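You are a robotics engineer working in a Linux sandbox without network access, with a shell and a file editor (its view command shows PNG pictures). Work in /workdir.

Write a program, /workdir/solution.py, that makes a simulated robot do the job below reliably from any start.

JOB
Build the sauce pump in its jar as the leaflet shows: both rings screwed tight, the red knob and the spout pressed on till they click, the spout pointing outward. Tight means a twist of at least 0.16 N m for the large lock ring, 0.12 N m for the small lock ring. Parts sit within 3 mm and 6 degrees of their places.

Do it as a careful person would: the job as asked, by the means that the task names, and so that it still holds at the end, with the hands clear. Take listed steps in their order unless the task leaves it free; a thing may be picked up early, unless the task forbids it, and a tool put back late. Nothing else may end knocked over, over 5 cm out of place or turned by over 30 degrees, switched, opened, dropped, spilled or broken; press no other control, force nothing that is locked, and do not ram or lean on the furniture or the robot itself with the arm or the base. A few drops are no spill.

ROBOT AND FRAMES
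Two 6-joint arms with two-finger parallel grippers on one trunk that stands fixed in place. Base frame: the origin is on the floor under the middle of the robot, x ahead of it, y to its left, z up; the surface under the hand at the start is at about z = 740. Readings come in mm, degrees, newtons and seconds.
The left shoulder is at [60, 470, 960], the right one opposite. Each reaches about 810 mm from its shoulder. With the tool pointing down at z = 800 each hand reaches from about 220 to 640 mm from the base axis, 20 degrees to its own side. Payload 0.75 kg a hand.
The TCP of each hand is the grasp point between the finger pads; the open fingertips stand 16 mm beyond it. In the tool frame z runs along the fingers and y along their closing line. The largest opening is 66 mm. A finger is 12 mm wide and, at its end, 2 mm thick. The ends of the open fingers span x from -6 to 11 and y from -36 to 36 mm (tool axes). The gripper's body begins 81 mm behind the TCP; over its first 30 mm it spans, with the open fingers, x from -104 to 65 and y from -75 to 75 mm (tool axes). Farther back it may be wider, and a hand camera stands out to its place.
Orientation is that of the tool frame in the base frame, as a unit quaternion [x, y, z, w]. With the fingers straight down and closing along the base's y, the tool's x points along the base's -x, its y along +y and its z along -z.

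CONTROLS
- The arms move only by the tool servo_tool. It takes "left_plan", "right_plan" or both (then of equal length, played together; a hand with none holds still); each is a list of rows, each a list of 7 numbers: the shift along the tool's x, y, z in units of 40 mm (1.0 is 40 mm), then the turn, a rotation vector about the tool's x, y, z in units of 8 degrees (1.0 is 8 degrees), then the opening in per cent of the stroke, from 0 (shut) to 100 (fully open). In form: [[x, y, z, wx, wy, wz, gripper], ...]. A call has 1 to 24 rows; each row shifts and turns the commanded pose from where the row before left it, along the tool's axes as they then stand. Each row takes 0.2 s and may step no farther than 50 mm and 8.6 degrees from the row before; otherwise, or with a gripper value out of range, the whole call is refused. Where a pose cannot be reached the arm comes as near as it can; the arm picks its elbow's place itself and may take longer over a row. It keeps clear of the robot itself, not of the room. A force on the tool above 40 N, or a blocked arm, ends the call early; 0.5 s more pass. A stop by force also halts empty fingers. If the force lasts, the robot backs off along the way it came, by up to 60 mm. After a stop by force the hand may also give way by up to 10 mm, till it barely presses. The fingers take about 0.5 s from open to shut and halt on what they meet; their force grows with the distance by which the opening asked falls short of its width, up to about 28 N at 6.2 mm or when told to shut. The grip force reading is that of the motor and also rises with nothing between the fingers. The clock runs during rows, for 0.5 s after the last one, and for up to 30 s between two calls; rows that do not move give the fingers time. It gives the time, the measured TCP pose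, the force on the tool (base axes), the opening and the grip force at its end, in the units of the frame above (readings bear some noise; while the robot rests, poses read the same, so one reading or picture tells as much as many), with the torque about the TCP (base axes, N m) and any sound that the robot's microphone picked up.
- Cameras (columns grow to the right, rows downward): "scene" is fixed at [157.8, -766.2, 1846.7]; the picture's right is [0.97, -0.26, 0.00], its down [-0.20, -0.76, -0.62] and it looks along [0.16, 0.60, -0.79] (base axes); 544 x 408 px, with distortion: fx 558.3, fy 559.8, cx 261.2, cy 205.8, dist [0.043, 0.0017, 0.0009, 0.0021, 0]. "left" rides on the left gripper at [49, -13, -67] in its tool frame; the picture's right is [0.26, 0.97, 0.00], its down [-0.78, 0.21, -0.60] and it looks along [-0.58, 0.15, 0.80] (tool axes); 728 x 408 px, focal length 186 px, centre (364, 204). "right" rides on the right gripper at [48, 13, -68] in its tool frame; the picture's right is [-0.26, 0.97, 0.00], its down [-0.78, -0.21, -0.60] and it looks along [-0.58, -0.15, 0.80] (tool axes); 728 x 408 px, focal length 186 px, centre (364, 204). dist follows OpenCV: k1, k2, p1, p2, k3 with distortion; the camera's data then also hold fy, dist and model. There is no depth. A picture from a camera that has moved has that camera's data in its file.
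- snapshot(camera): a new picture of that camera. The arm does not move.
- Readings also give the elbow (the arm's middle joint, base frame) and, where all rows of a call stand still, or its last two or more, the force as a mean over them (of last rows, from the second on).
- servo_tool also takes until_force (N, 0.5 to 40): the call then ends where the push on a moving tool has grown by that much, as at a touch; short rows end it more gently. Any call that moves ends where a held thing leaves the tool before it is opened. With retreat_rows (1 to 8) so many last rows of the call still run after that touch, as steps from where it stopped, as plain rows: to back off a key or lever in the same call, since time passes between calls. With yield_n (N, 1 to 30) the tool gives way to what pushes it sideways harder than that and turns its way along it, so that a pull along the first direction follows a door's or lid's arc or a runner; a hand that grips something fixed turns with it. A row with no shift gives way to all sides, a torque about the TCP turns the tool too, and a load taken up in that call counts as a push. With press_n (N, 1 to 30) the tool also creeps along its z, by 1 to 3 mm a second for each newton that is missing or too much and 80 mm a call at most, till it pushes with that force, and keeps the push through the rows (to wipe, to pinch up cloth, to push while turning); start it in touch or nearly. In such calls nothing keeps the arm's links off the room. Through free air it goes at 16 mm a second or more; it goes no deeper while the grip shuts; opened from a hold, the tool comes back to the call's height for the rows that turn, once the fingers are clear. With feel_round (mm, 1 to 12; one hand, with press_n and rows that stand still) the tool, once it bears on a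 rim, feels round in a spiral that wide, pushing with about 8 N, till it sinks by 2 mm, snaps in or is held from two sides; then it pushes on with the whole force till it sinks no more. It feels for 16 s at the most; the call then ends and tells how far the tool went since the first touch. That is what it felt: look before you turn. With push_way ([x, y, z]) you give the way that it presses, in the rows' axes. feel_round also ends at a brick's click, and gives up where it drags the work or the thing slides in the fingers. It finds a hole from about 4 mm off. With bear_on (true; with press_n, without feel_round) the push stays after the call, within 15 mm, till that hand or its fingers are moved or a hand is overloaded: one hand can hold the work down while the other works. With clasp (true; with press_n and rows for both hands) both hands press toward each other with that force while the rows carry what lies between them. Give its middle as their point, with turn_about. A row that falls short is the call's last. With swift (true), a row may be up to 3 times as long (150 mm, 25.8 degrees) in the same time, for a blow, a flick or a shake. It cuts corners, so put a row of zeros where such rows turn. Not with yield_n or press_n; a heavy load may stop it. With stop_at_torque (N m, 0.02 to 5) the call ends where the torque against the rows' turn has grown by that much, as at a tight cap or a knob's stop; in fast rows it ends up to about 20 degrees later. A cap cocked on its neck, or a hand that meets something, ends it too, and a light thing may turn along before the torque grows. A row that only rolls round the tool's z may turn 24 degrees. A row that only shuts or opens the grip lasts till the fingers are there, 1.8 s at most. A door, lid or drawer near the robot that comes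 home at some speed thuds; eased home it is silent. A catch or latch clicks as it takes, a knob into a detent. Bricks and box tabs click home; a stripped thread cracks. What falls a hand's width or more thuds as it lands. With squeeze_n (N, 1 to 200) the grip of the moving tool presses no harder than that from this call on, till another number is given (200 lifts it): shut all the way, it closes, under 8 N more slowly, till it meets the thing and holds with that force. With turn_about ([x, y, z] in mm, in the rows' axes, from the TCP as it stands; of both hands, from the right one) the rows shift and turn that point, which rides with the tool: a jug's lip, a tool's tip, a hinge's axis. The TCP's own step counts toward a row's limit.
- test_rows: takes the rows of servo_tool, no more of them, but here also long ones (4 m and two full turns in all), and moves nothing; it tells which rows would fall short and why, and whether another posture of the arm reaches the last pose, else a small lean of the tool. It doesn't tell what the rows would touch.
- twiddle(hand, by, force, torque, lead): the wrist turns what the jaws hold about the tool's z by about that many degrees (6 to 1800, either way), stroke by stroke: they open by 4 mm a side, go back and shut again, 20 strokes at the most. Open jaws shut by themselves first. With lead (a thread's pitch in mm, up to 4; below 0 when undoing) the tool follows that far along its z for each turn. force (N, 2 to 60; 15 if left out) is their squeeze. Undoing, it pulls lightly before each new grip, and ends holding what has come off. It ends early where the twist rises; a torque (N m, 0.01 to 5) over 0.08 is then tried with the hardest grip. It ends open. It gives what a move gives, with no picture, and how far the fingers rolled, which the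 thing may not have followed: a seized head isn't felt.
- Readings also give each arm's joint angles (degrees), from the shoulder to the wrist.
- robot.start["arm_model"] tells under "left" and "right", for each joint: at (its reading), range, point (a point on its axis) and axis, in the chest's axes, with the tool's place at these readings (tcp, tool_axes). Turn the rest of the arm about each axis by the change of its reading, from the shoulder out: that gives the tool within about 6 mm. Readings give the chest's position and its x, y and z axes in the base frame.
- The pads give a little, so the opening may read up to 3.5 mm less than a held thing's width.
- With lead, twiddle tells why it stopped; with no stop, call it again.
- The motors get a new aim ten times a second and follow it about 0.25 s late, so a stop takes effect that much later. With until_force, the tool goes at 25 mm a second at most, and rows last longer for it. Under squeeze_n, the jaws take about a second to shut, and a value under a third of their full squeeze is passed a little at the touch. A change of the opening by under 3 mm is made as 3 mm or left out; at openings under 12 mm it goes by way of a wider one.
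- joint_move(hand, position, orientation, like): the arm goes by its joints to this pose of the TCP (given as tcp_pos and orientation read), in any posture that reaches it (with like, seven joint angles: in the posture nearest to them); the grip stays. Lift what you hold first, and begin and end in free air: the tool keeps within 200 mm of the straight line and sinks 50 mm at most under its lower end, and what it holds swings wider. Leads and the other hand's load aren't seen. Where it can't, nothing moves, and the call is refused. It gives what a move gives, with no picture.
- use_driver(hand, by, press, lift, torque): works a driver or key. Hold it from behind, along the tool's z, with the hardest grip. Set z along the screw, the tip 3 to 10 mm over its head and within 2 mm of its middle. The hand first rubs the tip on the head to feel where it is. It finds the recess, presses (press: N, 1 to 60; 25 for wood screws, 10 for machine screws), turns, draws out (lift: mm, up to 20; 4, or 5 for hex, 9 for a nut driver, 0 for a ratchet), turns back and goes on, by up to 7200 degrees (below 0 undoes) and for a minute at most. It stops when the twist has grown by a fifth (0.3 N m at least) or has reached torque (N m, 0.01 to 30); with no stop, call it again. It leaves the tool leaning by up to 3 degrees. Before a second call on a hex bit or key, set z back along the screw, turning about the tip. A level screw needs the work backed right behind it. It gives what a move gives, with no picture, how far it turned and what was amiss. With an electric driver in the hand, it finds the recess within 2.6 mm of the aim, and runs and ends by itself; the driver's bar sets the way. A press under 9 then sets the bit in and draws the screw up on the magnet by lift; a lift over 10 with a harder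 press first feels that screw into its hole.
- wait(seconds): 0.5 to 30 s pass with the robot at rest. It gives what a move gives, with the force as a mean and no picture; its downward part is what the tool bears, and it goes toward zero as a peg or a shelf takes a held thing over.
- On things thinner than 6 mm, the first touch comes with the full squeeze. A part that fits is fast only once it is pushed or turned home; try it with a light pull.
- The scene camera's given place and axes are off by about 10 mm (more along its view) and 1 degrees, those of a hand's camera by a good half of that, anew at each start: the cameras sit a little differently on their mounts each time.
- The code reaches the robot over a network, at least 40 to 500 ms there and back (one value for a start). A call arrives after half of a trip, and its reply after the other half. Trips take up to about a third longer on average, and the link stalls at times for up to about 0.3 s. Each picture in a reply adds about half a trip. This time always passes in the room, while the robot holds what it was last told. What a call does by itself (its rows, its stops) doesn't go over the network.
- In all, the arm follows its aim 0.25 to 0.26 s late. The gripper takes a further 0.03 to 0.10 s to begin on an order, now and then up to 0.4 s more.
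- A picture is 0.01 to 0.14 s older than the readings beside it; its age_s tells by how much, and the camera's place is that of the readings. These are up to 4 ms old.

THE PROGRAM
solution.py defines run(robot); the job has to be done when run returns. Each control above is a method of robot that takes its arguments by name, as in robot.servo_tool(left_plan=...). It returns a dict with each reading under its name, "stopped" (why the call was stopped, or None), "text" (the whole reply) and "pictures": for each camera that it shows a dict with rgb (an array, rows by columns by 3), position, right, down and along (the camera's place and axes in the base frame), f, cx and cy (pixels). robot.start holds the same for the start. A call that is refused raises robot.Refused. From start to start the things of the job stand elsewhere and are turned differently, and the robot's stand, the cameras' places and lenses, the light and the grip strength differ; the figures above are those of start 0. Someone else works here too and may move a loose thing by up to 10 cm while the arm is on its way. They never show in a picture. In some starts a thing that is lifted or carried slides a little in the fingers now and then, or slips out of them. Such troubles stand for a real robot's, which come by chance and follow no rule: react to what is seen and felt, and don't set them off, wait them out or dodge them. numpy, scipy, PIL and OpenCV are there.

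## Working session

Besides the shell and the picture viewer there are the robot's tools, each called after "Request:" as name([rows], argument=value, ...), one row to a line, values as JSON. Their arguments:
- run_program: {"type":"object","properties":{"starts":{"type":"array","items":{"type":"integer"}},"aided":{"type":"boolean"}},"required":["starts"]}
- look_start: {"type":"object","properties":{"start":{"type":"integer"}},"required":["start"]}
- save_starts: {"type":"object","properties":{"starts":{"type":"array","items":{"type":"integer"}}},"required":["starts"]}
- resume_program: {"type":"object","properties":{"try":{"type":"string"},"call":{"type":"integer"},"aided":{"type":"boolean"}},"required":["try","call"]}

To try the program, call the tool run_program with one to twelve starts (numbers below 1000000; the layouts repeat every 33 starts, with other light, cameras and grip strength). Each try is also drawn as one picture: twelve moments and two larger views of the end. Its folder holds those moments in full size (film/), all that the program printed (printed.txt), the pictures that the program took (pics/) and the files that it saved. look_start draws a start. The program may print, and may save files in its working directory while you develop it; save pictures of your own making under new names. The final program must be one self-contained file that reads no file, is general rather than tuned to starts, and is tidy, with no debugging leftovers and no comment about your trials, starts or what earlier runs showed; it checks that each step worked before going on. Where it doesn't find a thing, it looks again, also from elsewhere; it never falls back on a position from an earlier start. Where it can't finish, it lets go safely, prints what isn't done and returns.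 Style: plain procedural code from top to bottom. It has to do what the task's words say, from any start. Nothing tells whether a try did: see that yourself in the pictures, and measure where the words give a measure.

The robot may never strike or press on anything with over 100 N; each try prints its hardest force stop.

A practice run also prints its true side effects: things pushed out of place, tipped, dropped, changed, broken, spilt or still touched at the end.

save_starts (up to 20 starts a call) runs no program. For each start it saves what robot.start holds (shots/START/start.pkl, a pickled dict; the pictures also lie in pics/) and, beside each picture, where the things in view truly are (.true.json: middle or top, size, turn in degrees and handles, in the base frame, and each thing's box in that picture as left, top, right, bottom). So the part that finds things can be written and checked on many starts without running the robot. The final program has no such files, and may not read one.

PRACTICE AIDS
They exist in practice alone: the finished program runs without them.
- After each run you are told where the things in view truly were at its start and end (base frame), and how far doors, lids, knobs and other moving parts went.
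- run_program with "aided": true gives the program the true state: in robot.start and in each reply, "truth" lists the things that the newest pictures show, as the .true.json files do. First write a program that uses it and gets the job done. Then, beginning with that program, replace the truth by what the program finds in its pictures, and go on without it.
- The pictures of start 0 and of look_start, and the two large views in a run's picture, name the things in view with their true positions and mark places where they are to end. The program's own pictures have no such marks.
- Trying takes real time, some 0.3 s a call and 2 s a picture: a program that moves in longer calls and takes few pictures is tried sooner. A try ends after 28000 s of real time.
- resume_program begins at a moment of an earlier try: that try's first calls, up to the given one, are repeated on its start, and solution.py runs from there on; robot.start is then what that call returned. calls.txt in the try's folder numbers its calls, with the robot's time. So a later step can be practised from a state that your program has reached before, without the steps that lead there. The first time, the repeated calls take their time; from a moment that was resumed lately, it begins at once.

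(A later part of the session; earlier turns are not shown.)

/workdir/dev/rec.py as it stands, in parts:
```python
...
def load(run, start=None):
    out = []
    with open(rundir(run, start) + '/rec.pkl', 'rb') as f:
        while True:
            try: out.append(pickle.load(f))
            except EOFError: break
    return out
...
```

```bash
cd /workdir; cat > dev/peeks.py <<'E'
"""tiles the three looks down the tubes of each unaided run"""
import sys, glob, json, cv2, numpy as np
rows=[]
for run in sorted(glob.glob('/workdir/runs/%s_*'%sys.argv[1])):
    fs=sorted(glob.glob(run+'/pics/*.json'), key=lambda f:int(f.split('/')[-1].split('_')[0])); row=[]
    nums=[int(f.split('/')[-1].split('_')[0]) for f in fs]
    for k,f in enumerate(fs):
        c=json.load(open(f)); p=np.array(c['position'])
        if 'scene' in f or k<40 or not (985<p[2]<1016) or nums[k]-nums[k-1]<8 or k+1>=len(fs): continue
        if json.load(open(fs[k+1]))['position'][2]>985: continue
        d=np.array([0,0,-1.]); u=c['cx']+c['f']*(d@c['right'])/(d@c['along']); v=c['cy']+c['f']*(d@c['down'])/(d@c['along'])
        im=cv2.getRectSubPix(cv2.imread(f[:-4]+'png'),(130,100),(u,v)); im=cv2.resize(im,None,fx=1.8,fy=1.8,interpolation=cv2.INTER_CUBIC)
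        cv2.putText(im,'%s %d'%(run.split('start')[1],nums[k]),(3,14),0,0.5,(255,255,0),1); row.append(im)
    row=(row+[np.zeros((180,234,3),np.uint8)]*5)[:5]; rows.append(np.hstack(row))
cv2.imwrite('/workdir/tmp/o.png',np.vstack(rows))
E
python3 dev/peeks.py 058; python3 - <<'E'
import glob,json
fs=sorted(glob.glob('/workdir/runs/058_start4005/pics/*.json'), key=lambda f:int(f.split('/')[-1].split('_')[0]))
print(' '.join('%d%s%s'%(n,f.split('_')[-1][0],str([int(v) for v in json.load(open(f))['position']]).replace(' ','')) for f in fs for n in [int(f.split('/')[-1].split('_')[0])] if 60<n<480 and f.endswith('left.json')))
E
```

```text
62l[445,236,870] 64l[446,238,864] 71l[446,238,860] 74l[436,149,869] 81l[435,150,879] 129l[276,94,860] 131l[277,93,855] 138l[276,93,856] 140l[289,217,856] 146l[290,217,874] 150l[452,76,954] 152l[454,74,945] 178l[257,97,963] 181l[494,176,948] 183l[493,171,934] 189l[492,171,923] 196l[246,171,964] 198l[370,181,963] 200l[206,50,964] 202l[310,83,961] 204l[413,244,961] 207l[520,300,964] 209l[427,110,962] 211l[507,188,963] 214l[482,160,941] 216l[482,164,935] 222l[479,167,916] 224l[223,117,1045] 226l[316,118,1037] 235l[319,112,968] 237l[318,68,977] 265l[326,30,1003] 295l[392,45,1004] 297l[390,312,894] 299l[389,312,888] 306l[390,312,879] 308l[304,47,1035] 310l[296,67,1022] 320l[326,32,1003] 323l[380,389,967] 325l[377,389,956] 331l[376,389,936] 333l[305,50,1088] 335l[298,67,1073] 345l[293,69,1070] 347l[307,43,1080] 349l[512,265,860] 351l[510,264,852] 359l[506,268,846] 362l[408,66,1066] 364l[429,74,1062] 391l[428,68,975] 393l[382,56,985] 469l[349,-10,1003]
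```

View /workdir/tmp/o.png

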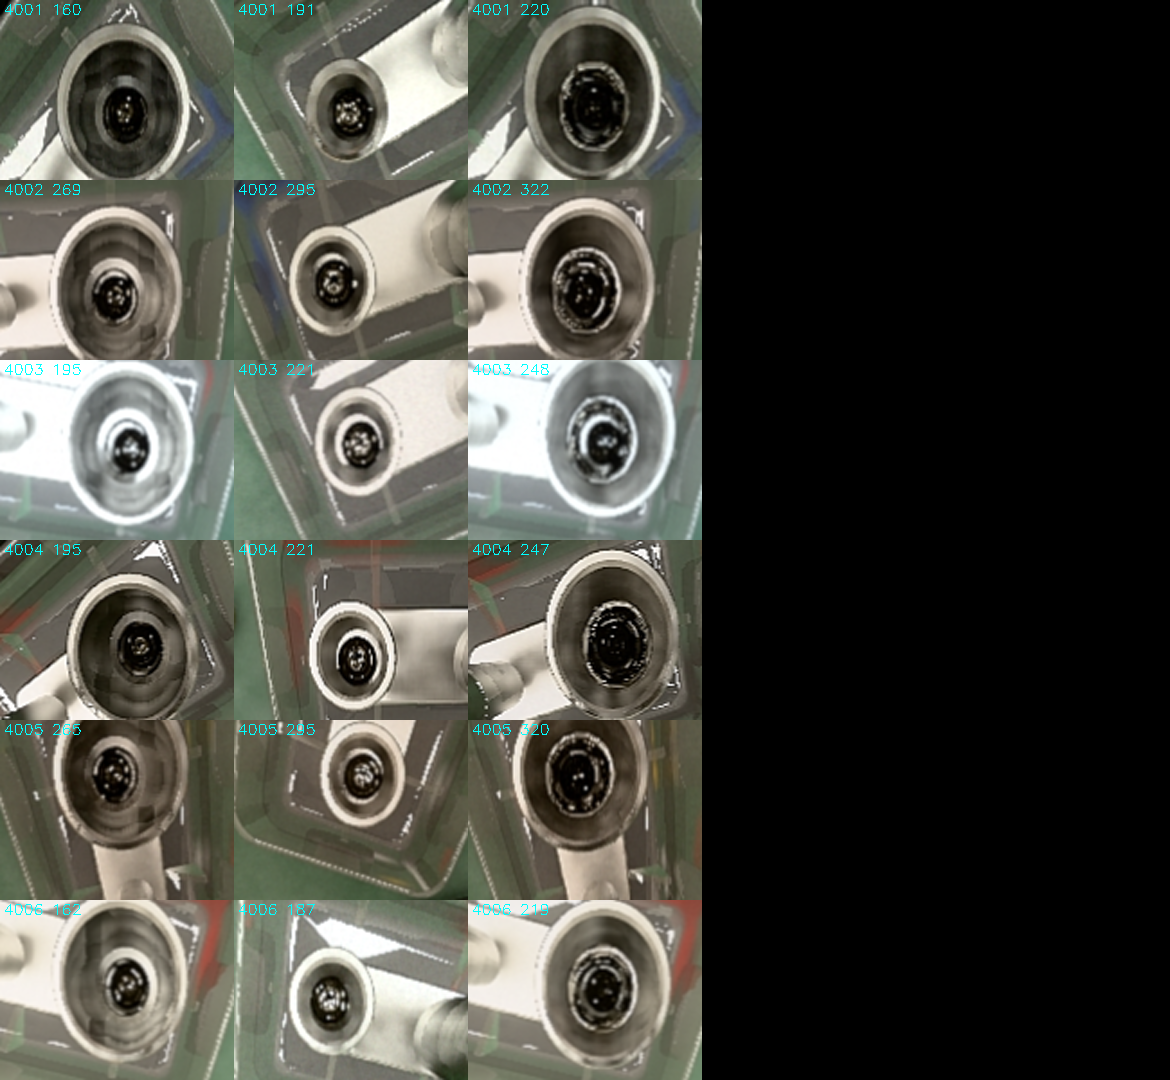

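Request:
run_program(starts=[4007,4008,4009,4010,4011,4012], aided=false)

```text
start 4007: the program ran to its end; ended at 1065 s after 653 calls; force stops 0; side effects: none; picture: runs/059_start4007/film.png
truly, at the start (base frame, mm): pump jar middle [524.0, -39.0, 796.0], turned -86.0 degrees; pump body middle [551.0, 244.0, 806.0], turned -172.0 degrees; large valve ball middle [324.0, -7.0, 749.0], turned -4.0 degrees; pump spring middle [352.0, 264.0, 762.0], turned 138.0 degrees; piston rod middle [527.0, 331.0, 798.0], turned 61.0 degrees; pump lid middle [363.0, 117.0, 751.0], turned -106.0 degrees; guide bush middle [532.0, 130.0, 751.0], turned -161.0 degrees; portion collar middle [347.0, -156.0, 745.0], turned -37.0 degrees; portion collar middle [430.0, -137.0, 745.0], turned -41.0 degrees; large lock ring middle [440.0, -256.0, 754.0], turned -131.0 degrees; small lock ring middle [630.0, -152.0, 747.0], turned -93.0 degrees; plunger knob middle [456.0, -331.0, 751.0], turned -91.0 degrees; pump spout middle [613.0, -62.0, 751.0], turned 102.0 degrees; knurled nut middle [345.0, 650.0, 747.0], turned 90.0 degrees; rosette board middle [500.0, 720.0, 754.0], turned -90.0 degrees; heat guard middle [410.0, 520.0, 747.0], turned 90.0 degrees
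truly, at the end (base frame, mm): pump jar middle [319.0, 3.0, 796.0], turned -85.0 degrees; pump body middle [319.0, 3.0, 822.0], turned -86.0 degrees; piston rod middle [318.0, 33.0, 896.0], turned 42.0 degrees; pump lid middle [319.0, 3.0, 857.0], turned -86.0 degrees; guide bush middle [317.0, 33.0, 892.0], turned -172.0 degrees; portion collar middle [317.0, 33.0, 909.0], turned -155.0 degrees; portion collar middle [318.0, 33.0, 920.0], turned 7.0 degrees; large lock ring middle [317.0, 33.0, 882.0], turned -153.0 degrees; small lock ring middle [322.0, -33.0, 876.0], turned -115.0 degrees; plunger knob middle [318.0, 33.0, 953.0], turned -117.0 degrees; pump spout middle [324.0, -64.0, 905.0], turned -87.0 degrees; end knob middle [390.0, 430.0, 750.0], turned 90.0 degrees; wooden grip middle [480.0, 410.0, 780.0], turned 90.0 degrees; heat guard middle [410.0, 520.0, 747.0], turned 90.0 degrees; knurled nut middle [345.0, 650.0, 747.0], turned 90.0 degrees; three-armed stem middle [562.0, 510.0, 812.0], turned -90.0 degrees
the jar is not where it was
The pump is built.

start 4008: the program ran to its end; ended at 1081 s after 682 calls; force stops 0; side effects: none; picture: runs/059_start4008/film.png
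truly, at the start (base frame, mm): pump jar middle [507.0, -34.0, 796.0], turned -97.0 degrees; pump body middle [599.0, 128.0, 806.0], turned -163.0 degrees; large valve ball middle [313.0, -49.0, 749.0], turned 117.0 degrees; small valve ball middle [439.0, -287.0, 747.0], turned -54.0 degrees; pump spring middle [464.0, 110.0, 762.0], turned 58.0 degrees; piston rod middle [498.0, 273.0, 798.0], turned 94.0 degrees; pump lid middle [347.0, 252.0, 751.0], turned 66.0 degrees; guide bush middle [672.0, 255.0, 751.0], turned -93.0 degrees; portion collar middle [370.0, -96.0, 745.0], turned -119.0 degrees; portion collar middle [428.0, -177.0, 745.0], turned 112.0 degrees; large lock ring middle [335.0, -228.0, 754.0], turned -162.0 degrees; small lock ring middle [618.0, -91.0, 747.0], turned -30.0 degrees; plunger knob middle [327.0, 9.0, 751.0], turned -120.0 degrees; pump spout middle [610.0, -215.0, 751.0], turned 125.0 degrees; drying block middle [555.0, -220.0, 750.0], turned -90.0 degrees; wooden grip middle [480.0, 410.0, 780.0], turned 90.0 degrees
truly, at the end (base frame, mm): pump jar middle [331.0, 16.0, 796.0], turned -97.0 degrees; pump body middle [330.0, 15.0, 822.0], turned -99.0 degrees; piston rod middle [334.0, 45.0, 896.0], turned 70.0 degrees; pump lid middle [330.0, 15.0, 857.0], turned -98.0 degrees; guide bush middle [334.0, 45.0, 892.0], turned 110.0 degrees; portion collar middle [334.0, 45.0, 920.0], turned 172.0 degrees; portion collar middle [334.0, 45.0, 909.0], turned 163.0 degrees; large lock ring middle [335.0, 45.0, 882.0], turned 92.0 degrees; small lock ring middle [325.0, -20.0, 876.0], turned 81.0 degrees; plunger knob middle [334.0, 45.0, 953.0], turned -24.0 degrees; pump spout middle [320.0, -51.0, 905.0], turned -99.0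 degrees; end knob middle [390.0, 430.0, 750.0], turned 90.0 degrees; wooden grip middle [480.0, 410.0, 780.0], turned 90.0 degrees; heat guard middle [410.0, 520.0, 747.0], turned 90.0 degrees; knurled nut middle [345.0, 650.0, 747.0], turned 90.0 degrees; three-armed stem middle [562.0, 510.0, 812.0], turned -90.0 degrees
The pump is built.

start 4009: the program ran to its end; ended at 968 s after 637 calls; force stops 0; side effects: none; picture: runs/059_start4009/film.png
truly, at the start (base frame, mm): pump jar middle [469.0, -87.0, 796.0], turned -87.0 degrees; pump body middle [313.0, 53.0, 806.0], turned 105.0 degrees; large valve ball middle [607.0, -191.0, 749.0], turned -150.0 degrees; small valve ball middle [563.0, -178.0, 747.0], turned -113.0 degrees; pump spring middle [357.0, 292.0, 762.0], turned 18.0 degrees; piston rod middle [425.0, 272.0, 798.0], turned 86.0 degrees; pump lid middle [414.0, 86.0, 751.0], turned -93.0 degrees; guide bush middle [384.0, 203.0, 751.0], turned 81.0 degrees; portion collar middle [363.0, -78.0, 745.0], turned -142.0 degrees; portion collar middle [634.0, -97.0, 745.0], turned 105.0 degrees; large lock ring middle [434.0, -225.0, 754.0], turned 172.0 degrees; small lock ring middle [663.0, -277.0, 747.0], turned 101.0 degrees; plunger knob middle [534.0, 100.0, 751.0], turned -57.0 degrees; pump spout middle [346.0, -322.0, 751.0], turned 179.0 degrees; wooden grip middle [480.0, 360.0, 780.0], turned 90.0 degrees; drying block middle [555.0, -270.0, 750.0], turned -90.0 degrees
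truly, at the end (base frame, mm): pump jar middle [314.0, 13.0, 796.0], turned -87.0 degrees; pump body middle [314.0, 12.0, 822.0], turned -89.0 degrees; piston rod middle [314.0, 41.0, 896.0], turned 53.0 degrees; pump lid middle [314.0, 12.0, 857.0], turned -88.0 degrees; guide bush middle [314.0, 42.0, 892.0], turned 69.0 degrees; portion collar middle [313.0, 42.0, 909.0], turned -65.0 degrees; portion collar middle [314.0, 42.0, 920.0], turned -178.0 degrees; large lock ring middle [314.0, 42.0, 882.0], turned 168.0 degrees; small lock ring middle [315.0, -24.0, 876.0], turned 154.0 degrees; plunger knob middle [314.0, 41.0, 953.0], turned -85.0 degrees; pump spout middle [316.0, -55.0, 905.0], turned -88.0 degrees; end knob middle [390.0, 380.0, 750.0], turned 90.0 degrees; wooden grip middle [480.0, 360.0, 780.0], turned 90.0 degrees; heat guard middle [410.0, 470.0, 747.0], turned 90.0 degrees; knurled nut middle [345.0, 600.0, 747.0], turned 90.0 degrees; three-armed stem middle [562.0, 460.0, 812.0], turned -90.0 degrees
The pump is built.

start 4010: the program ran to its end; ended at 1032 s after 602 calls; force stops 0; side effects: none; picture: runs/059_start4010/film.png
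truly, at the start (base frame, mm): pump jar middle [491.0, 133.0, 796.0], turned -152.0 degrees; pump body middle [577.0, 412.0, 806.0], turned -123.0 degrees; large valve ball middle [312.0, 53.0, 749.0], turned 59.0 degrees; small valve ball middle [454.0, -24.0, 767.0], turned -75.0 degrees; pump spring middle [552.0, 271.0, 762.0], turned 38.0 degrees; piston rod middle [488.0, 379.0, 798.0], turned 92.0 degrees; pump lid middle [297.0, 376.0, 751.0], turned -86.0 degrees; guide bush middle [260.0, 188.0, 751.0], turned 133.0 degrees; portion collar middle [399.0, -22.0, 745.0], turned 118.0 degrees; portion collar middle [296.0, -12.0, 745.0], turned -58.0 degrees; large lock ring middle [382.0, -98.0, 754.0], turned -84.0 degrees; small lock ring middle [390.0, -165.0, 747.0], turned -110.0 degrees; plunger knob middle [301.0, -206.0, 751.0], turned -173.0 degrees; pump spout middle [631.0, -214.0, 751.0], turned -136.0 degrees; drying block middle [492.0, -74.0, 750.0], turned -68.0 degrees; wooden grip middle [430.0, 510.0, 780.0], turned 90.0 degrees
truly, at the end (base frame, mm): pump jar middle [303.0, 99.0, 796.0], turned -150.0 degrees; pump body middle [303.0, 98.0, 822.0], turned -151.0 degrees; pump lid middle [303.0, 98.0, 857.0], turned -151.0 degrees; guide bush middle [329.0, 112.0, 892.0], turned 120.0 degrees; portion collar middle [329.0, 112.0, 920.0], turned -147.0 degrees; portion collar middle [329.0, 112.0, 909.0], turned -105.0 degrees; large lock ring middle [329.0, 112.0, 882.0], turned -126.0 degrees; small lock ring middle [271.0, 80.0, 876.0], turned -126.0 degrees; plunger knob middle [329.0, 113.0, 953.0], turned 126.0 degrees; pump spout middle [244.0, 65.0, 905.0], turned -151.0 degrees; wooden grip middle [430.0, 510.0, 780.0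], turned 90.0 degrees; end knob middle [340.0, 530.0, 750.0], turned 90.0 degrees; heat guard middle [360.0, 620.0, 747.0], turned 90.0 degrees; three-armed stem middle [512.0, 610.0, 812.0], turned -90.0 degrees; drip tray middle [490.0, -635.0, 750.0], turned -90.0 degrees; knurled nut middle [295.0, 750.0, 747.0], turned 90.0 degrees
the right hand does not get to its place
The pump is built.

start 4011: the program ran to its end; ended at 1009 s after 649 calls; force stops 0; side effects: none; picture: runs/059_start4011/film.png
truly, at the start (base frame, mm): pump jar middle [551.0, 24.0, 796.0], turned 121.0 degrees; pump body middle [670.0, 427.0, 806.0], turned -107.0 degrees; large valve ball middle [323.0, 99.0, 749.0], turned 153.0 degrees; small valve ball middle [478.0, -270.0, 747.0], turned -86.0 degrees; pump spring middle [388.0, 312.0, 762.0], turned 61.0 degrees; piston rod middle [558.0, 385.0, 798.0], turned 125.0 degrees; pump lid middle [469.0, 197.0, 751.0], turned -173.0 degrees; guide bush middle [585.0, 194.0, 751.0], turned 173.0 degrees; portion collar middle [355.0, 108.0, 745.0], turned -154.0 degrees; portion collar middle [317.0, -7.0, 745.0], turned -179.0 degrees; large lock ring middle [417.0, -270.0, 754.0], turned 57.0 degrees; small lock ring middle [379.0, 7.0, 747.0], turned -145.0 degrees; plunger knob middle [349.0, -104.0, 751.0], turned 68.0 degrees; pump spout middle [488.0, -140.0, 751.0], turned 103.0 degrees; drying block middle [605.0, -170.0, 750.0], turned -90.0 degrees
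truly, at the end (base frame, mm): pump jar middle [414.0, 191.0, 796.0], turned 121.0 degrees; pump body middle [414.0, 190.0, 822.0], turned -60.0 degrees; piston rod middle [399.0, 216.0, 896.0], turned 109.0 degrees; pump lid middle [414.0, 190.0, 857.0], turned -60.0 degrees; guide bush middle [399.0, 216.0, 892.0], turned -87.0 degrees; portion collar middle [399.0, 216.0, 909.0], turned 56.0 degrees; portion collar middle [399.0, 216.0, 920.0], turned -119.0 degrees; large lock ring middle [399.0, 216.0, 882.0], turned 124.0 degrees; small lock ring middle [432.0, 159.0, 876.0], turned -79.0 degrees; plunger knob middle [399.0, 216.0, 953.0], turned 82.0 degrees; pump spout middle [448.0, 132.0, 905.0], turned -59.0 degrees; wooden grip middle [530.0, 460.0, 780.0], turned 90.0 degrees; three-armed stem middle [612.0, 560.0, 812.0], turned -90.0 degrees
The pump is built.

start 4012: the program ran to its end; ended at 941 s after 637 calls; force stops 0; side effects: none; picture: runs/059_start4012/film.png
truly, at the start (base frame, mm): pump jar middle [487.0, -128.0, 796.0], turned -85.0 degrees; pump body middle [340.0, 134.0, 806.0], turned -144.0 degrees; large valve ball middle [652.0, -373.0, 749.0], turned -119.0 degrees; small valve ball middle [322.0, -140.0, 747.0], turned 180.0 degrees; pump spring middle [505.0, 189.0, 762.0], turned -172.0 degrees; piston rod middle [558.0, 133.0, 798.0], turned 52.0 degrees; pump lid middle [560.0, 49.0, 751.0], turned 180.0 degrees; guide bush middle [418.0, -1.0, 751.0], turned 60.0 degrees; portion collar middle [642.0, -47.0, 745.0], turned 140.0 degrees; portion collar middle [335.0, -51.0, 745.0], turned -36.0 degrees; large lock ring middle [356.0, -365.0, 754.0], turned -84.0 degrees; small lock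 ring middle [625.0, -158.0, 747.0], turned -48.0 degrees; plunger knob middle [458.0, -387.0, 751.0], turned 86.0 degrees; pump spout middle [338.0, -215.0, 751.0], turned 11.0 degrees; wooden grip middle [480.0, 310.0, 780.0], turned 90.0 degrees; end knob middle [390.0, 330.0, 750.0], turned 90.0 degrees
truly, at the end (base frame, mm): pump jar middle [329.0, -6.0, 796.0], turned -85.0 degrees; pump body middle [330.0, -7.0, 822.0], turned -86.0 degrees; piston rod middle [327.0, 23.0, 896.0], turned 23.0 degrees; pump lid middle [330.0, -7.0, 857.0], turned -85.0 degrees; guide bush middle [327.0, 23.0, 892.0], turned 138.0 degrees; large lock ring middle [328.0, 23.0, 882.0], turned -119.0 degrees; small lock ring middle [332.0, -43.0, 876.0], turned -23.0 degrees; plunger knob middle [327.0, 23.0, 953.0], turned 75.0 degrees; pump spout middle [335.0, -74.0, 905.0], turned -86.0 degrees; end knob middle [390.0, 330.0, 750.0], turned 90.0 degrees; heat guard middle [410.0, 420.0, 747.0], turned 90.0 degrees; knurled nut middle [345.0, 550.0, 747.0], turned 90.0 degrees; three-armed stem middle [562.0, 410.0, 812.0], turned -90.0 degrees; drying block middle [555.0, -320.0, 750.0], turned -90.0 degrees; rosette board middle [500.0, 620.0, 754.0], turned -90.0 degrees
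The pump is built.
```

```bash
cd /workdir; python3 dev/peeks.py 059; cp tmp/o.png tmp/o1.png; python3 - <<'E'
import glob,json
for run,a,b in (('4007',60,330),('4010',60,640)):
    fs=sorted(glob.glob('/workdir/runs/059_start%s/pics/*.json'%run), key=lambda f:int(f.split('/')[-1].split('_')[0]))
    print(run,' '.join('%d%s%s'%(n,f.split('_')[-1][0],str([int(v) for v in json.load(open(f))['position']]).replace(' ','')) for f in fs for n in [int(f.split('/')[-1].split('_')[0])] if a<n<b))
E
ls runs/059_start4012/pics/*.png | tail -3
```

```text
4007 62l[364,182,862] 69l[362,183,860] 72l[363,224,862] 79l[362,225,877] 83r[287,-34,865] 85r[287,-34,857] 92r[286,-33,849] 94r[301,-245,856] 101r[301,-246,868] 104r[469,-89,951] 106r[465,-90,939] 128r[263,-48,953] 133l[543,302,967] 135l[544,301,962] 141l[543,301,940] 144l[281,6,1072] 146l[267,-1,1056] 156l[266,1,993] 158l[308,16,1006] 161r[301,-247,866] 163r[298,-248,860] 170r[298,-247,854] 172r[200,42,1005] 174r[285,-3,990] 188l[328,27,998] 191r[314,-201,836] 193r[311,-199,828] 200r[310,-198,829] 202r[266,-48,980] 204r[249,-60,968] 213r[313,-30,1004] 216l[306,286,891] 218l[308,286,886] 225l[309,286,880] 227l[300,30,1034] 229l[282,59,1020] 246l[328,29,995] 248l[480,343,965] 250l[482,341,956] 257l[480,343,931] 259l[293,44,1085] 261l[281,62,1073] 274l[279,59,1064] 276l[298,35,1076] 278l[347,263,825] 280l[345,264,815] 286l[345,262,816] 289l[300,68,1030] 291l[298,103,1022] 310l[297,103,938] 312l[299,60,950] 314l[491,154,874] 316l[489,154,863] 327l[491,154,868] 329l[291,48,1090]
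4010 62r[296,-7,857] 64r[297,-6,848] 71r[296,-6,837] 74r[287,-160,844] 81r[283,-162,855] 85l[387,158,959] 87l[390,155,952] 109l[203,121,963] 112l[534,445,968] 114l[534,442,961] 120l[531,444,941] 124l[217,89,1068] 126l[284,148,1059] 135l[281,150,989] 137l[311,118,1000] 139l[272,-32,843] 141l[273,-31,833] 148l[270,-29,819] 150l[334,170,980] 152l[338,191,968] 161l[324,122,1001] 165r[452,-87,865] 167r[455,-84,860] 173r[457,-84,859] 176r[234,57,996] 178r[227,37,979] 189l[267,90,1003] 191l[541,321,896] 193l[539,317,885] 199l[538,318,873] 202l[307,125,1031] 204l[291,138,1020] 214l[323,121,1002] 217l[444,391,964] 219l[445,389,956] 225l[442,391,931] 227l[303,125,1084] 229l[292,139,1073] 238l[287,141,1060] 240l[317,109,1071] 244l[326,303,859] 246l[321,305,851] 252l[318,307,852] 254l[201,135,1060] 256l[245,55,1054] 284l[248,57,971] 286l[287,80,981] 290l[285,201,884] 292l[284,202,876] 298l[284,203,880] 300l[361,144,1090] 302l[351,124,1082] 316l[353,127,1031] 318l[376,167,1041] 321r[390,-181,838] 323r[390,-181,832] 330r[389,-183,821] 332r[280,69,1042] 334r[275,50,1024] 351r[273,49,974] 353r[296,88,989] 357l[358,75,1003] 391l[358,75,1053] 393l[345,117,1064] 397r[373,-226,849] 399r[376,-225,843] 407r[376,-227,843] 409r[245,49,1000] 411r[242,27,984] 421r[238,27,997] 423r[248,42,1012] 427l[296,39,992] 469l[291,39,1003] 471l[287,83,1013] 474r[323,-88,821] 476r[325,-86,816] 483r[325,-88,818] 485r[298,57,1039] 487r[292,39,1026] 501r[293,36,1011] 503r[303,63,1022] 506r[388,-93,836] 508r[385,-95,827] 514r[384,-96,826] 516r[355,9,1051] 518r[277,57,1038] 526r[277,54,1046] 528r[372,-171,829] 534r[371,-170,844] 539l[199,236,1051] 541l[324,244,1054] 543l[158,114,1053] 545l[259,145,1054] 547l[304,-39,834] 549l[304,-38,827] 555l[302,-38,824] 557l[236,37,1045] 559l[259,121,1036] 569l[257,123,1016] 571l[300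,112,1025] 574r[599,-146,835] 576r[602,-144,830] 582r[603,-145,819] 585r[310,6,1016] 587r[309,19,1004] 596r[319,-21,1049] 598r[329,-64,1060] 602l[308,115,1033] 608l[308,119,990] 616l[309,121,1039] 618l[269,100,1050] 622r[347,-274,833] 624r[348,-274,825] 630r[349,-272,818] 633r[296,58,1036] 635r[291,39,1023]
runs/059_start4012/pics/664_right.png
runs/059_start4012/pics/667_right.png
runs/059_start4012/pics/669_right.png
```

View /workdir/tmp/o1.png

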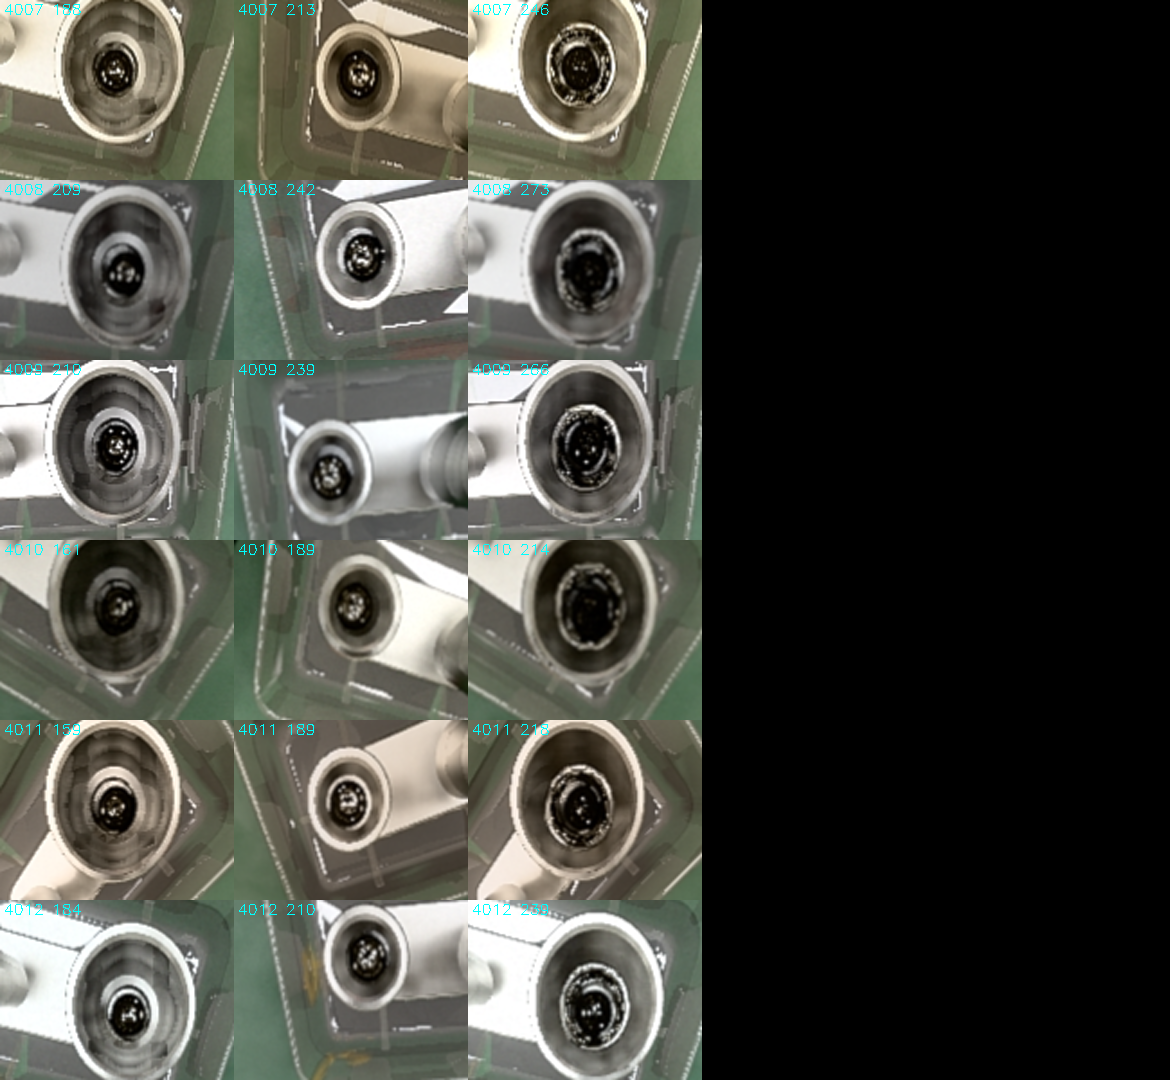

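```bash
cd /workdir; python3 - <<'E'
import glob,json,cv2,numpy as np
fs=sorted(glob.glob('/workdir/runs/059_start4007/pics/*.json'), key=lambda f:int(f.split('/')[-1].split('_')[0]))
print(' '.join('%d%s%s'%(n,f.split('_')[-1][0],str([int(v) for v in json.load(open(f))['position']]).replace(' ','')) for f in fs for n in [int(f.split('/')[-1].split('_')[0])] if n>328))
ims=[]
for run,n in (('4010',514),('4010',516),('4010',518),('4010',526),('4010',528),('4010',534),('4010',545),('4010',571),('4012',667)):
    f=glob.glob('/workdir/runs/059_start%s/pics/%03d_*.png'%(run,n))[0]
    im=cv2.resize(cv2.imread(f),(485,272),interpolation=cv2.INTER_AREA); cv2.putText(im,run+' '+f.split('/')[-1][:-4],(4,14),0,0.5,(255,255,0),1); ims.append(im)
cv2.imwrite('/workdir/tmp/o.png',np.vstack([np.hstack(ims[i:i+3]) for i in (0,3,6)]))
E
cat runs/059_start4010/printed.txt; awk '$1>=470 && $1<=492' runs/059_start4010/calls.txt | awk '{printf "%s:%s:%s ", $1,$2,substr($4,1,5)}'
```

```text
329l[291,48,1090] 331l[280,64,1072] 350l[278,65,1019] 352l[305,28,1031] 355r[423,-316,862] 357r[424,-315,857] 363r[424,-315,848] 366r[242,23,1068] 368r[278,-11,1054] 381r[277,-11,1005] 383r[291,14,1019] 388l[338,-10,1005] 424l[338,-7,1057] 426l[333,37,1063] 429r[555,-178,834] 431r[556,-176,828] 437r[555,-175,821] 439r[263,-29,984] 442r[262,-28,1013] 445r[351,-172,832] 451r[350,-172,846] 455l[218,147,1053] 457l[346,148,1054] 459l[169,29,1056] 461l[275,53,1056] 465r[357,-233,862] 467r[358,-232,854] 473r[360,-231,853] 475r[251,-27,1008] 477r[287,-64,993] 485r[285,-62,1004] 487r[305,-23,1016] 490r[364,-10,996] 535r[364,-13,1011] 537r[331,-41,1020] 541r[342,-125,869] 543r[341,-126,862] 549r[342,-126,865] 552r[321,20,1081] 554r[339,27,1069] 562r[338,27,1042] 564r[292,16,1053] 568r[370,-151,851] 570r[369,-151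,842] 576r[368,-149,844] 578r[198,-2,1063] 580r[288,-19,1052] 588r[286,-20,1037] 590r[289,9,1051] 592r[529,-96,840] 594r[526,-92,833] 601r[527,-96,819] 603r[349,-182,827] 609r[345,-188,839] 612r[495,-254,838] 614r[495,-256,829] 620r[495,-257,819] 623r[376,-92,1017] 625r[365,-72,1006] 637r[387,-108,1053] 639r[412,-146,1062] 641r[270,-44,1042] 647r[272,-43,982] 651r[308,-73,1046] 653r[303,-29,1057] 655r[309,-75,1039] 661r[307,-74,994] 670r[307,-77,1042] 672r[303,-32,1054] 674r[443,-390,858] 676r[442,-392,852] 682r[440,-391,844] 684r[281,6,1065] 686r[276,-10,1049]
the right hand does not get to its place
The pump is built.
470:817.6:snaps 471:821.1:servo 472:821.5:snaps 473:824.2:servo 474:824.5:snaps 475:826.1:servo 476:827.3:servo 477:828.5:servo 478:829.8:servo 479:831.0:servo 480:832.0:servo 481:833.8:servo 482:834.1:snaps 483:838.4:servo 484:838.7:snaps 485:840.4:servo 486:841.5:servo 487:843.0:servo 488:844.4:servo 489:846.2:servo 490:846.5:snaps 491:849.0:servo 492:853.9:servo 
```

View /workdir/tmp/o.png

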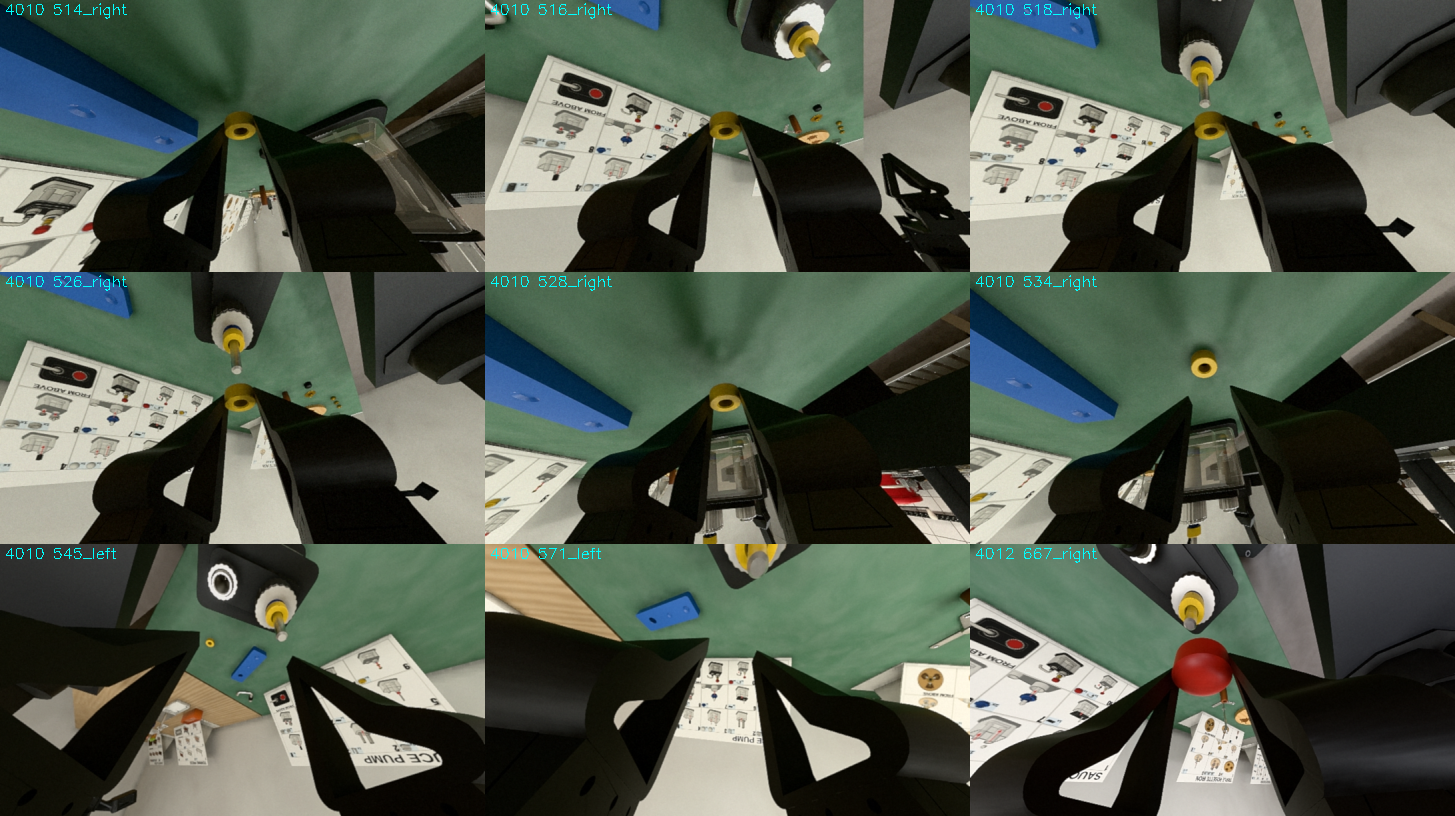

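```bash
cd /workdir; ls runs/059_start4012/film | tail -3; python3 - <<'E'
import glob,json,cv2,numpy as np
def project(f,p):
    c=json.load(open(f[:-3]+'json')); d=np.array(p)-c['position']; z=d@c['along']; return c['cx']+c['f']*(d@c['right'])/z, c['cy']+c['f']*(d@c['down'])/z, z
fs=sorted(glob.glob('/workdir/runs/059_start4012/pics/*_[lr]*.png'), key=lambda f:int(f.split('/')[-1].split('_')[0]))[-24:]
c=[]
for f in fs:
    u,v,z=project(f,[327,23,915]); P=np.array(json.load(open(f[:-3]+'json'))['position']); d=P-[327,23,915]
    if z>30 and 40<u<690 and 30<v<260 and np.linalg.norm(d)<220: c.append((np.hypot(*d[:2])/np.linalg.norm(d),f,u,v))
ims=[]
for _,f,u,v in sorted(c)[::-1][:4]:
    im=cv2.resize(cv2.getRectSubPix(cv2.imread(f),(120,100),(u,v)),(360,300),interpolation=cv2.INTER_CUBIC); cv2.putText(im,'4012 '+f.split('/')[-1][:-4],(4,14),0,0.5,(255,255,0),1); ims.append(im)
row=[]
for n in (426,439,475):
    f=glob.glob('/workdir/runs/059_start4007/pics/%03d_*.png'%n)[0]
    im=cv2.resize(cv2.imread(f),(480,270),interpolation=cv2.INTER_AREA); cv2.putText(im,'4007 '+f.split('/')[-1][:-4],(4,14),0,0.5,(255,255,0),1)
    u,v,_=project(f,[322,-33,888]); cv2.drawMarker(im,(int(u*480/728),int(v*480/728)),(255,0,255),0,8); row.append(im)
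cv2.imwrite('/workdir/tmp/o.png',np.vstack([np.hstack(ims),np.hstack(row)]))
E
```

```text
09_598s.png
10_779s.png
11_941s.png
```

View /workdir/tmp/o.png

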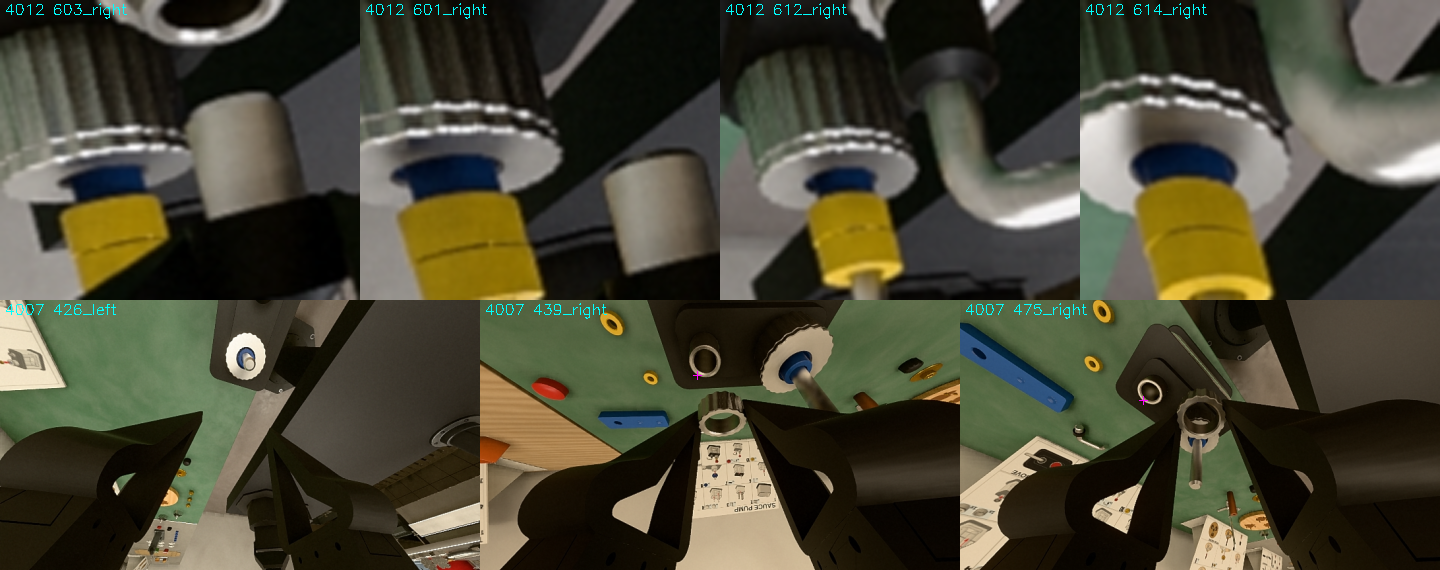

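```bash
cd /workdir; md5sum solution.py runs/058_start4001/solution.py runs/059_start4012/solution.py; head -24 solution.py; grep -nE "^\s*#" solution.py | grep -v -- "-----" | cut -c1-150; grep -niE "truth|debug|trial run|earlier|open\(|pickle|imread|imwrite|print\(" solution.py | cut -c1-140; cat runs/05[89]_*/printed.txt | sort | uniq -c
```

```text
dc7aef3b50300e5d23cd971530b6fe9d  solution.py
dc7aef3b50300e5d23cd971530b6fe9d  runs/058_start4001/solution.py
dc7aef3b50300e5d23cd971530b6fe9d  runs/059_start4012/solution.py
"""Builds the sauce pump in its jar, step by step as the leaflet shows.

Lengths are in mm. A pose is a 4 x 4 matrix in the base frame. "True" poses are
the readings corrected by the joint offsets that the hand cameras reveal.
"""
from contextlib import suppress
from functools import cache
from itertools import islice

import cv2
import numpy as np
from scipy import ndimage
from scipy.spatial import ConvexHull, cKDTree
from scipy.spatial.transform import Rotation

HANDS = ("left", "right")
UPPER_ARM, ELBOW_OFFSET, FOREARM, HAND = np.hypot(300, 60), np.arctan2(60, 300), 300.0, 200.0
JOINT_LOW = np.radians([-170, -100, 6, -170, 6, -170])
JOINT_HIGH = np.radians([170, 68, 172, 170, 123, 170])
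STROKE = 66.0
# The robot keeps each of these points of its hand and wrist ahead of or above an edge of its own stand, given as x and z.
HAND_HULL = np.array([[x, side * y, z] for side in (1, -1) for xs, y, z in (
    ((-5, 10), 36, 16), ((-15, 15), 57, -25), ((-15, 15), 57, -52), ((-15, 15), 57, -80), ((49,), 30, -64),
    ((-85, -50, -15, 45), 39, -81), ((-85, 45), 39, -115), ((-85, 45), 39, -150)) for x in xs] + [[0, 0, -HAND]] * 2)
21:# The robot keeps each of these points of its hand and wrist ahead of or above an edge of its own stand, given as x and z.
29:# What is known during a run: about the room, about each arm, where each thing is, and which parts are built in.
280:# Sections of a finger from its tip back: z, then x from back to front, then y from the inner face out.
285:# The bulky parts of a hand: its camera, its body and its wrist.
536:# Friction holds each joint back by about this much, whichever way it turns.
538:# The joints sag by this much more for each 100 mm that the wrist is farther out.
664:    # An arm that is still far from its goal may be swinging, and gets a moment more.
721:# Hand poses of a look round: x, y to the hand's own side, height, heading toward the middle, lean, roll.
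863:# How each part is taken: at which points, its width there, the height of what lies under the fingertips,
864:# and the headings of the hand, all in the part's own frame.
1049:# How each part looks: groups of points on and round it, each with the colours expected there.
1075:# A part that has fallen over lies at one of these tilts, and shows the colours of its pieces.
1264:            # Thin uprights escape the carving, so each large foot counts as bearing a post.
1267:        # Of a tall thing only the foot is sure to be as near as it looks.
1516:    # What slips out of the fingers near the bench's front edge may fall to the floor.
1565:# A hand that points straight down works this far from its shoulder.
1567:# For the bulky parts: how far from a shoulder they are easily taken and put, how steeply it gets harder,
1568:# and what it costs to pass them to the other hand.
1696:# The steps of the leaflet. For each part, on the pump body: its tube, the heights at which it has to find
1697:# its way in, the height at which it is let go and the height at which it ends.
1714:# Holds on the pump: the height on the part, its width there and the headings of the hand. The spout is turned
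1715:# by its collar, and pressed with the fingertips bearing on top of that.
1823:    # The large ring catches sooner on the camera's side, so it is aimed a little short.
1971:        # A small part that is still held far down on the rod cannot get elsewhere, so it need not show as clearly.
2026:        # Fingers that slip on a tight ring walk the hand off it.
2057:        # A stop that comes before the thread can have ended is tried once more.
2200:            print(trouble)
2238:        print("Stopped (%s). Not fitted: %s." % (trouble, ", ".join(to_do)))
2246:        print("The spout has clicked on askew: it does not point straight outward.")
2248:        print("The pump is built.")
     12 The pump is built.
      1 stopped in row 4 (left hand): the held thing left the tool; the commanded pose is now the measured one
      1 the jar is not where it was
      1 the right hand does not get to its place
```

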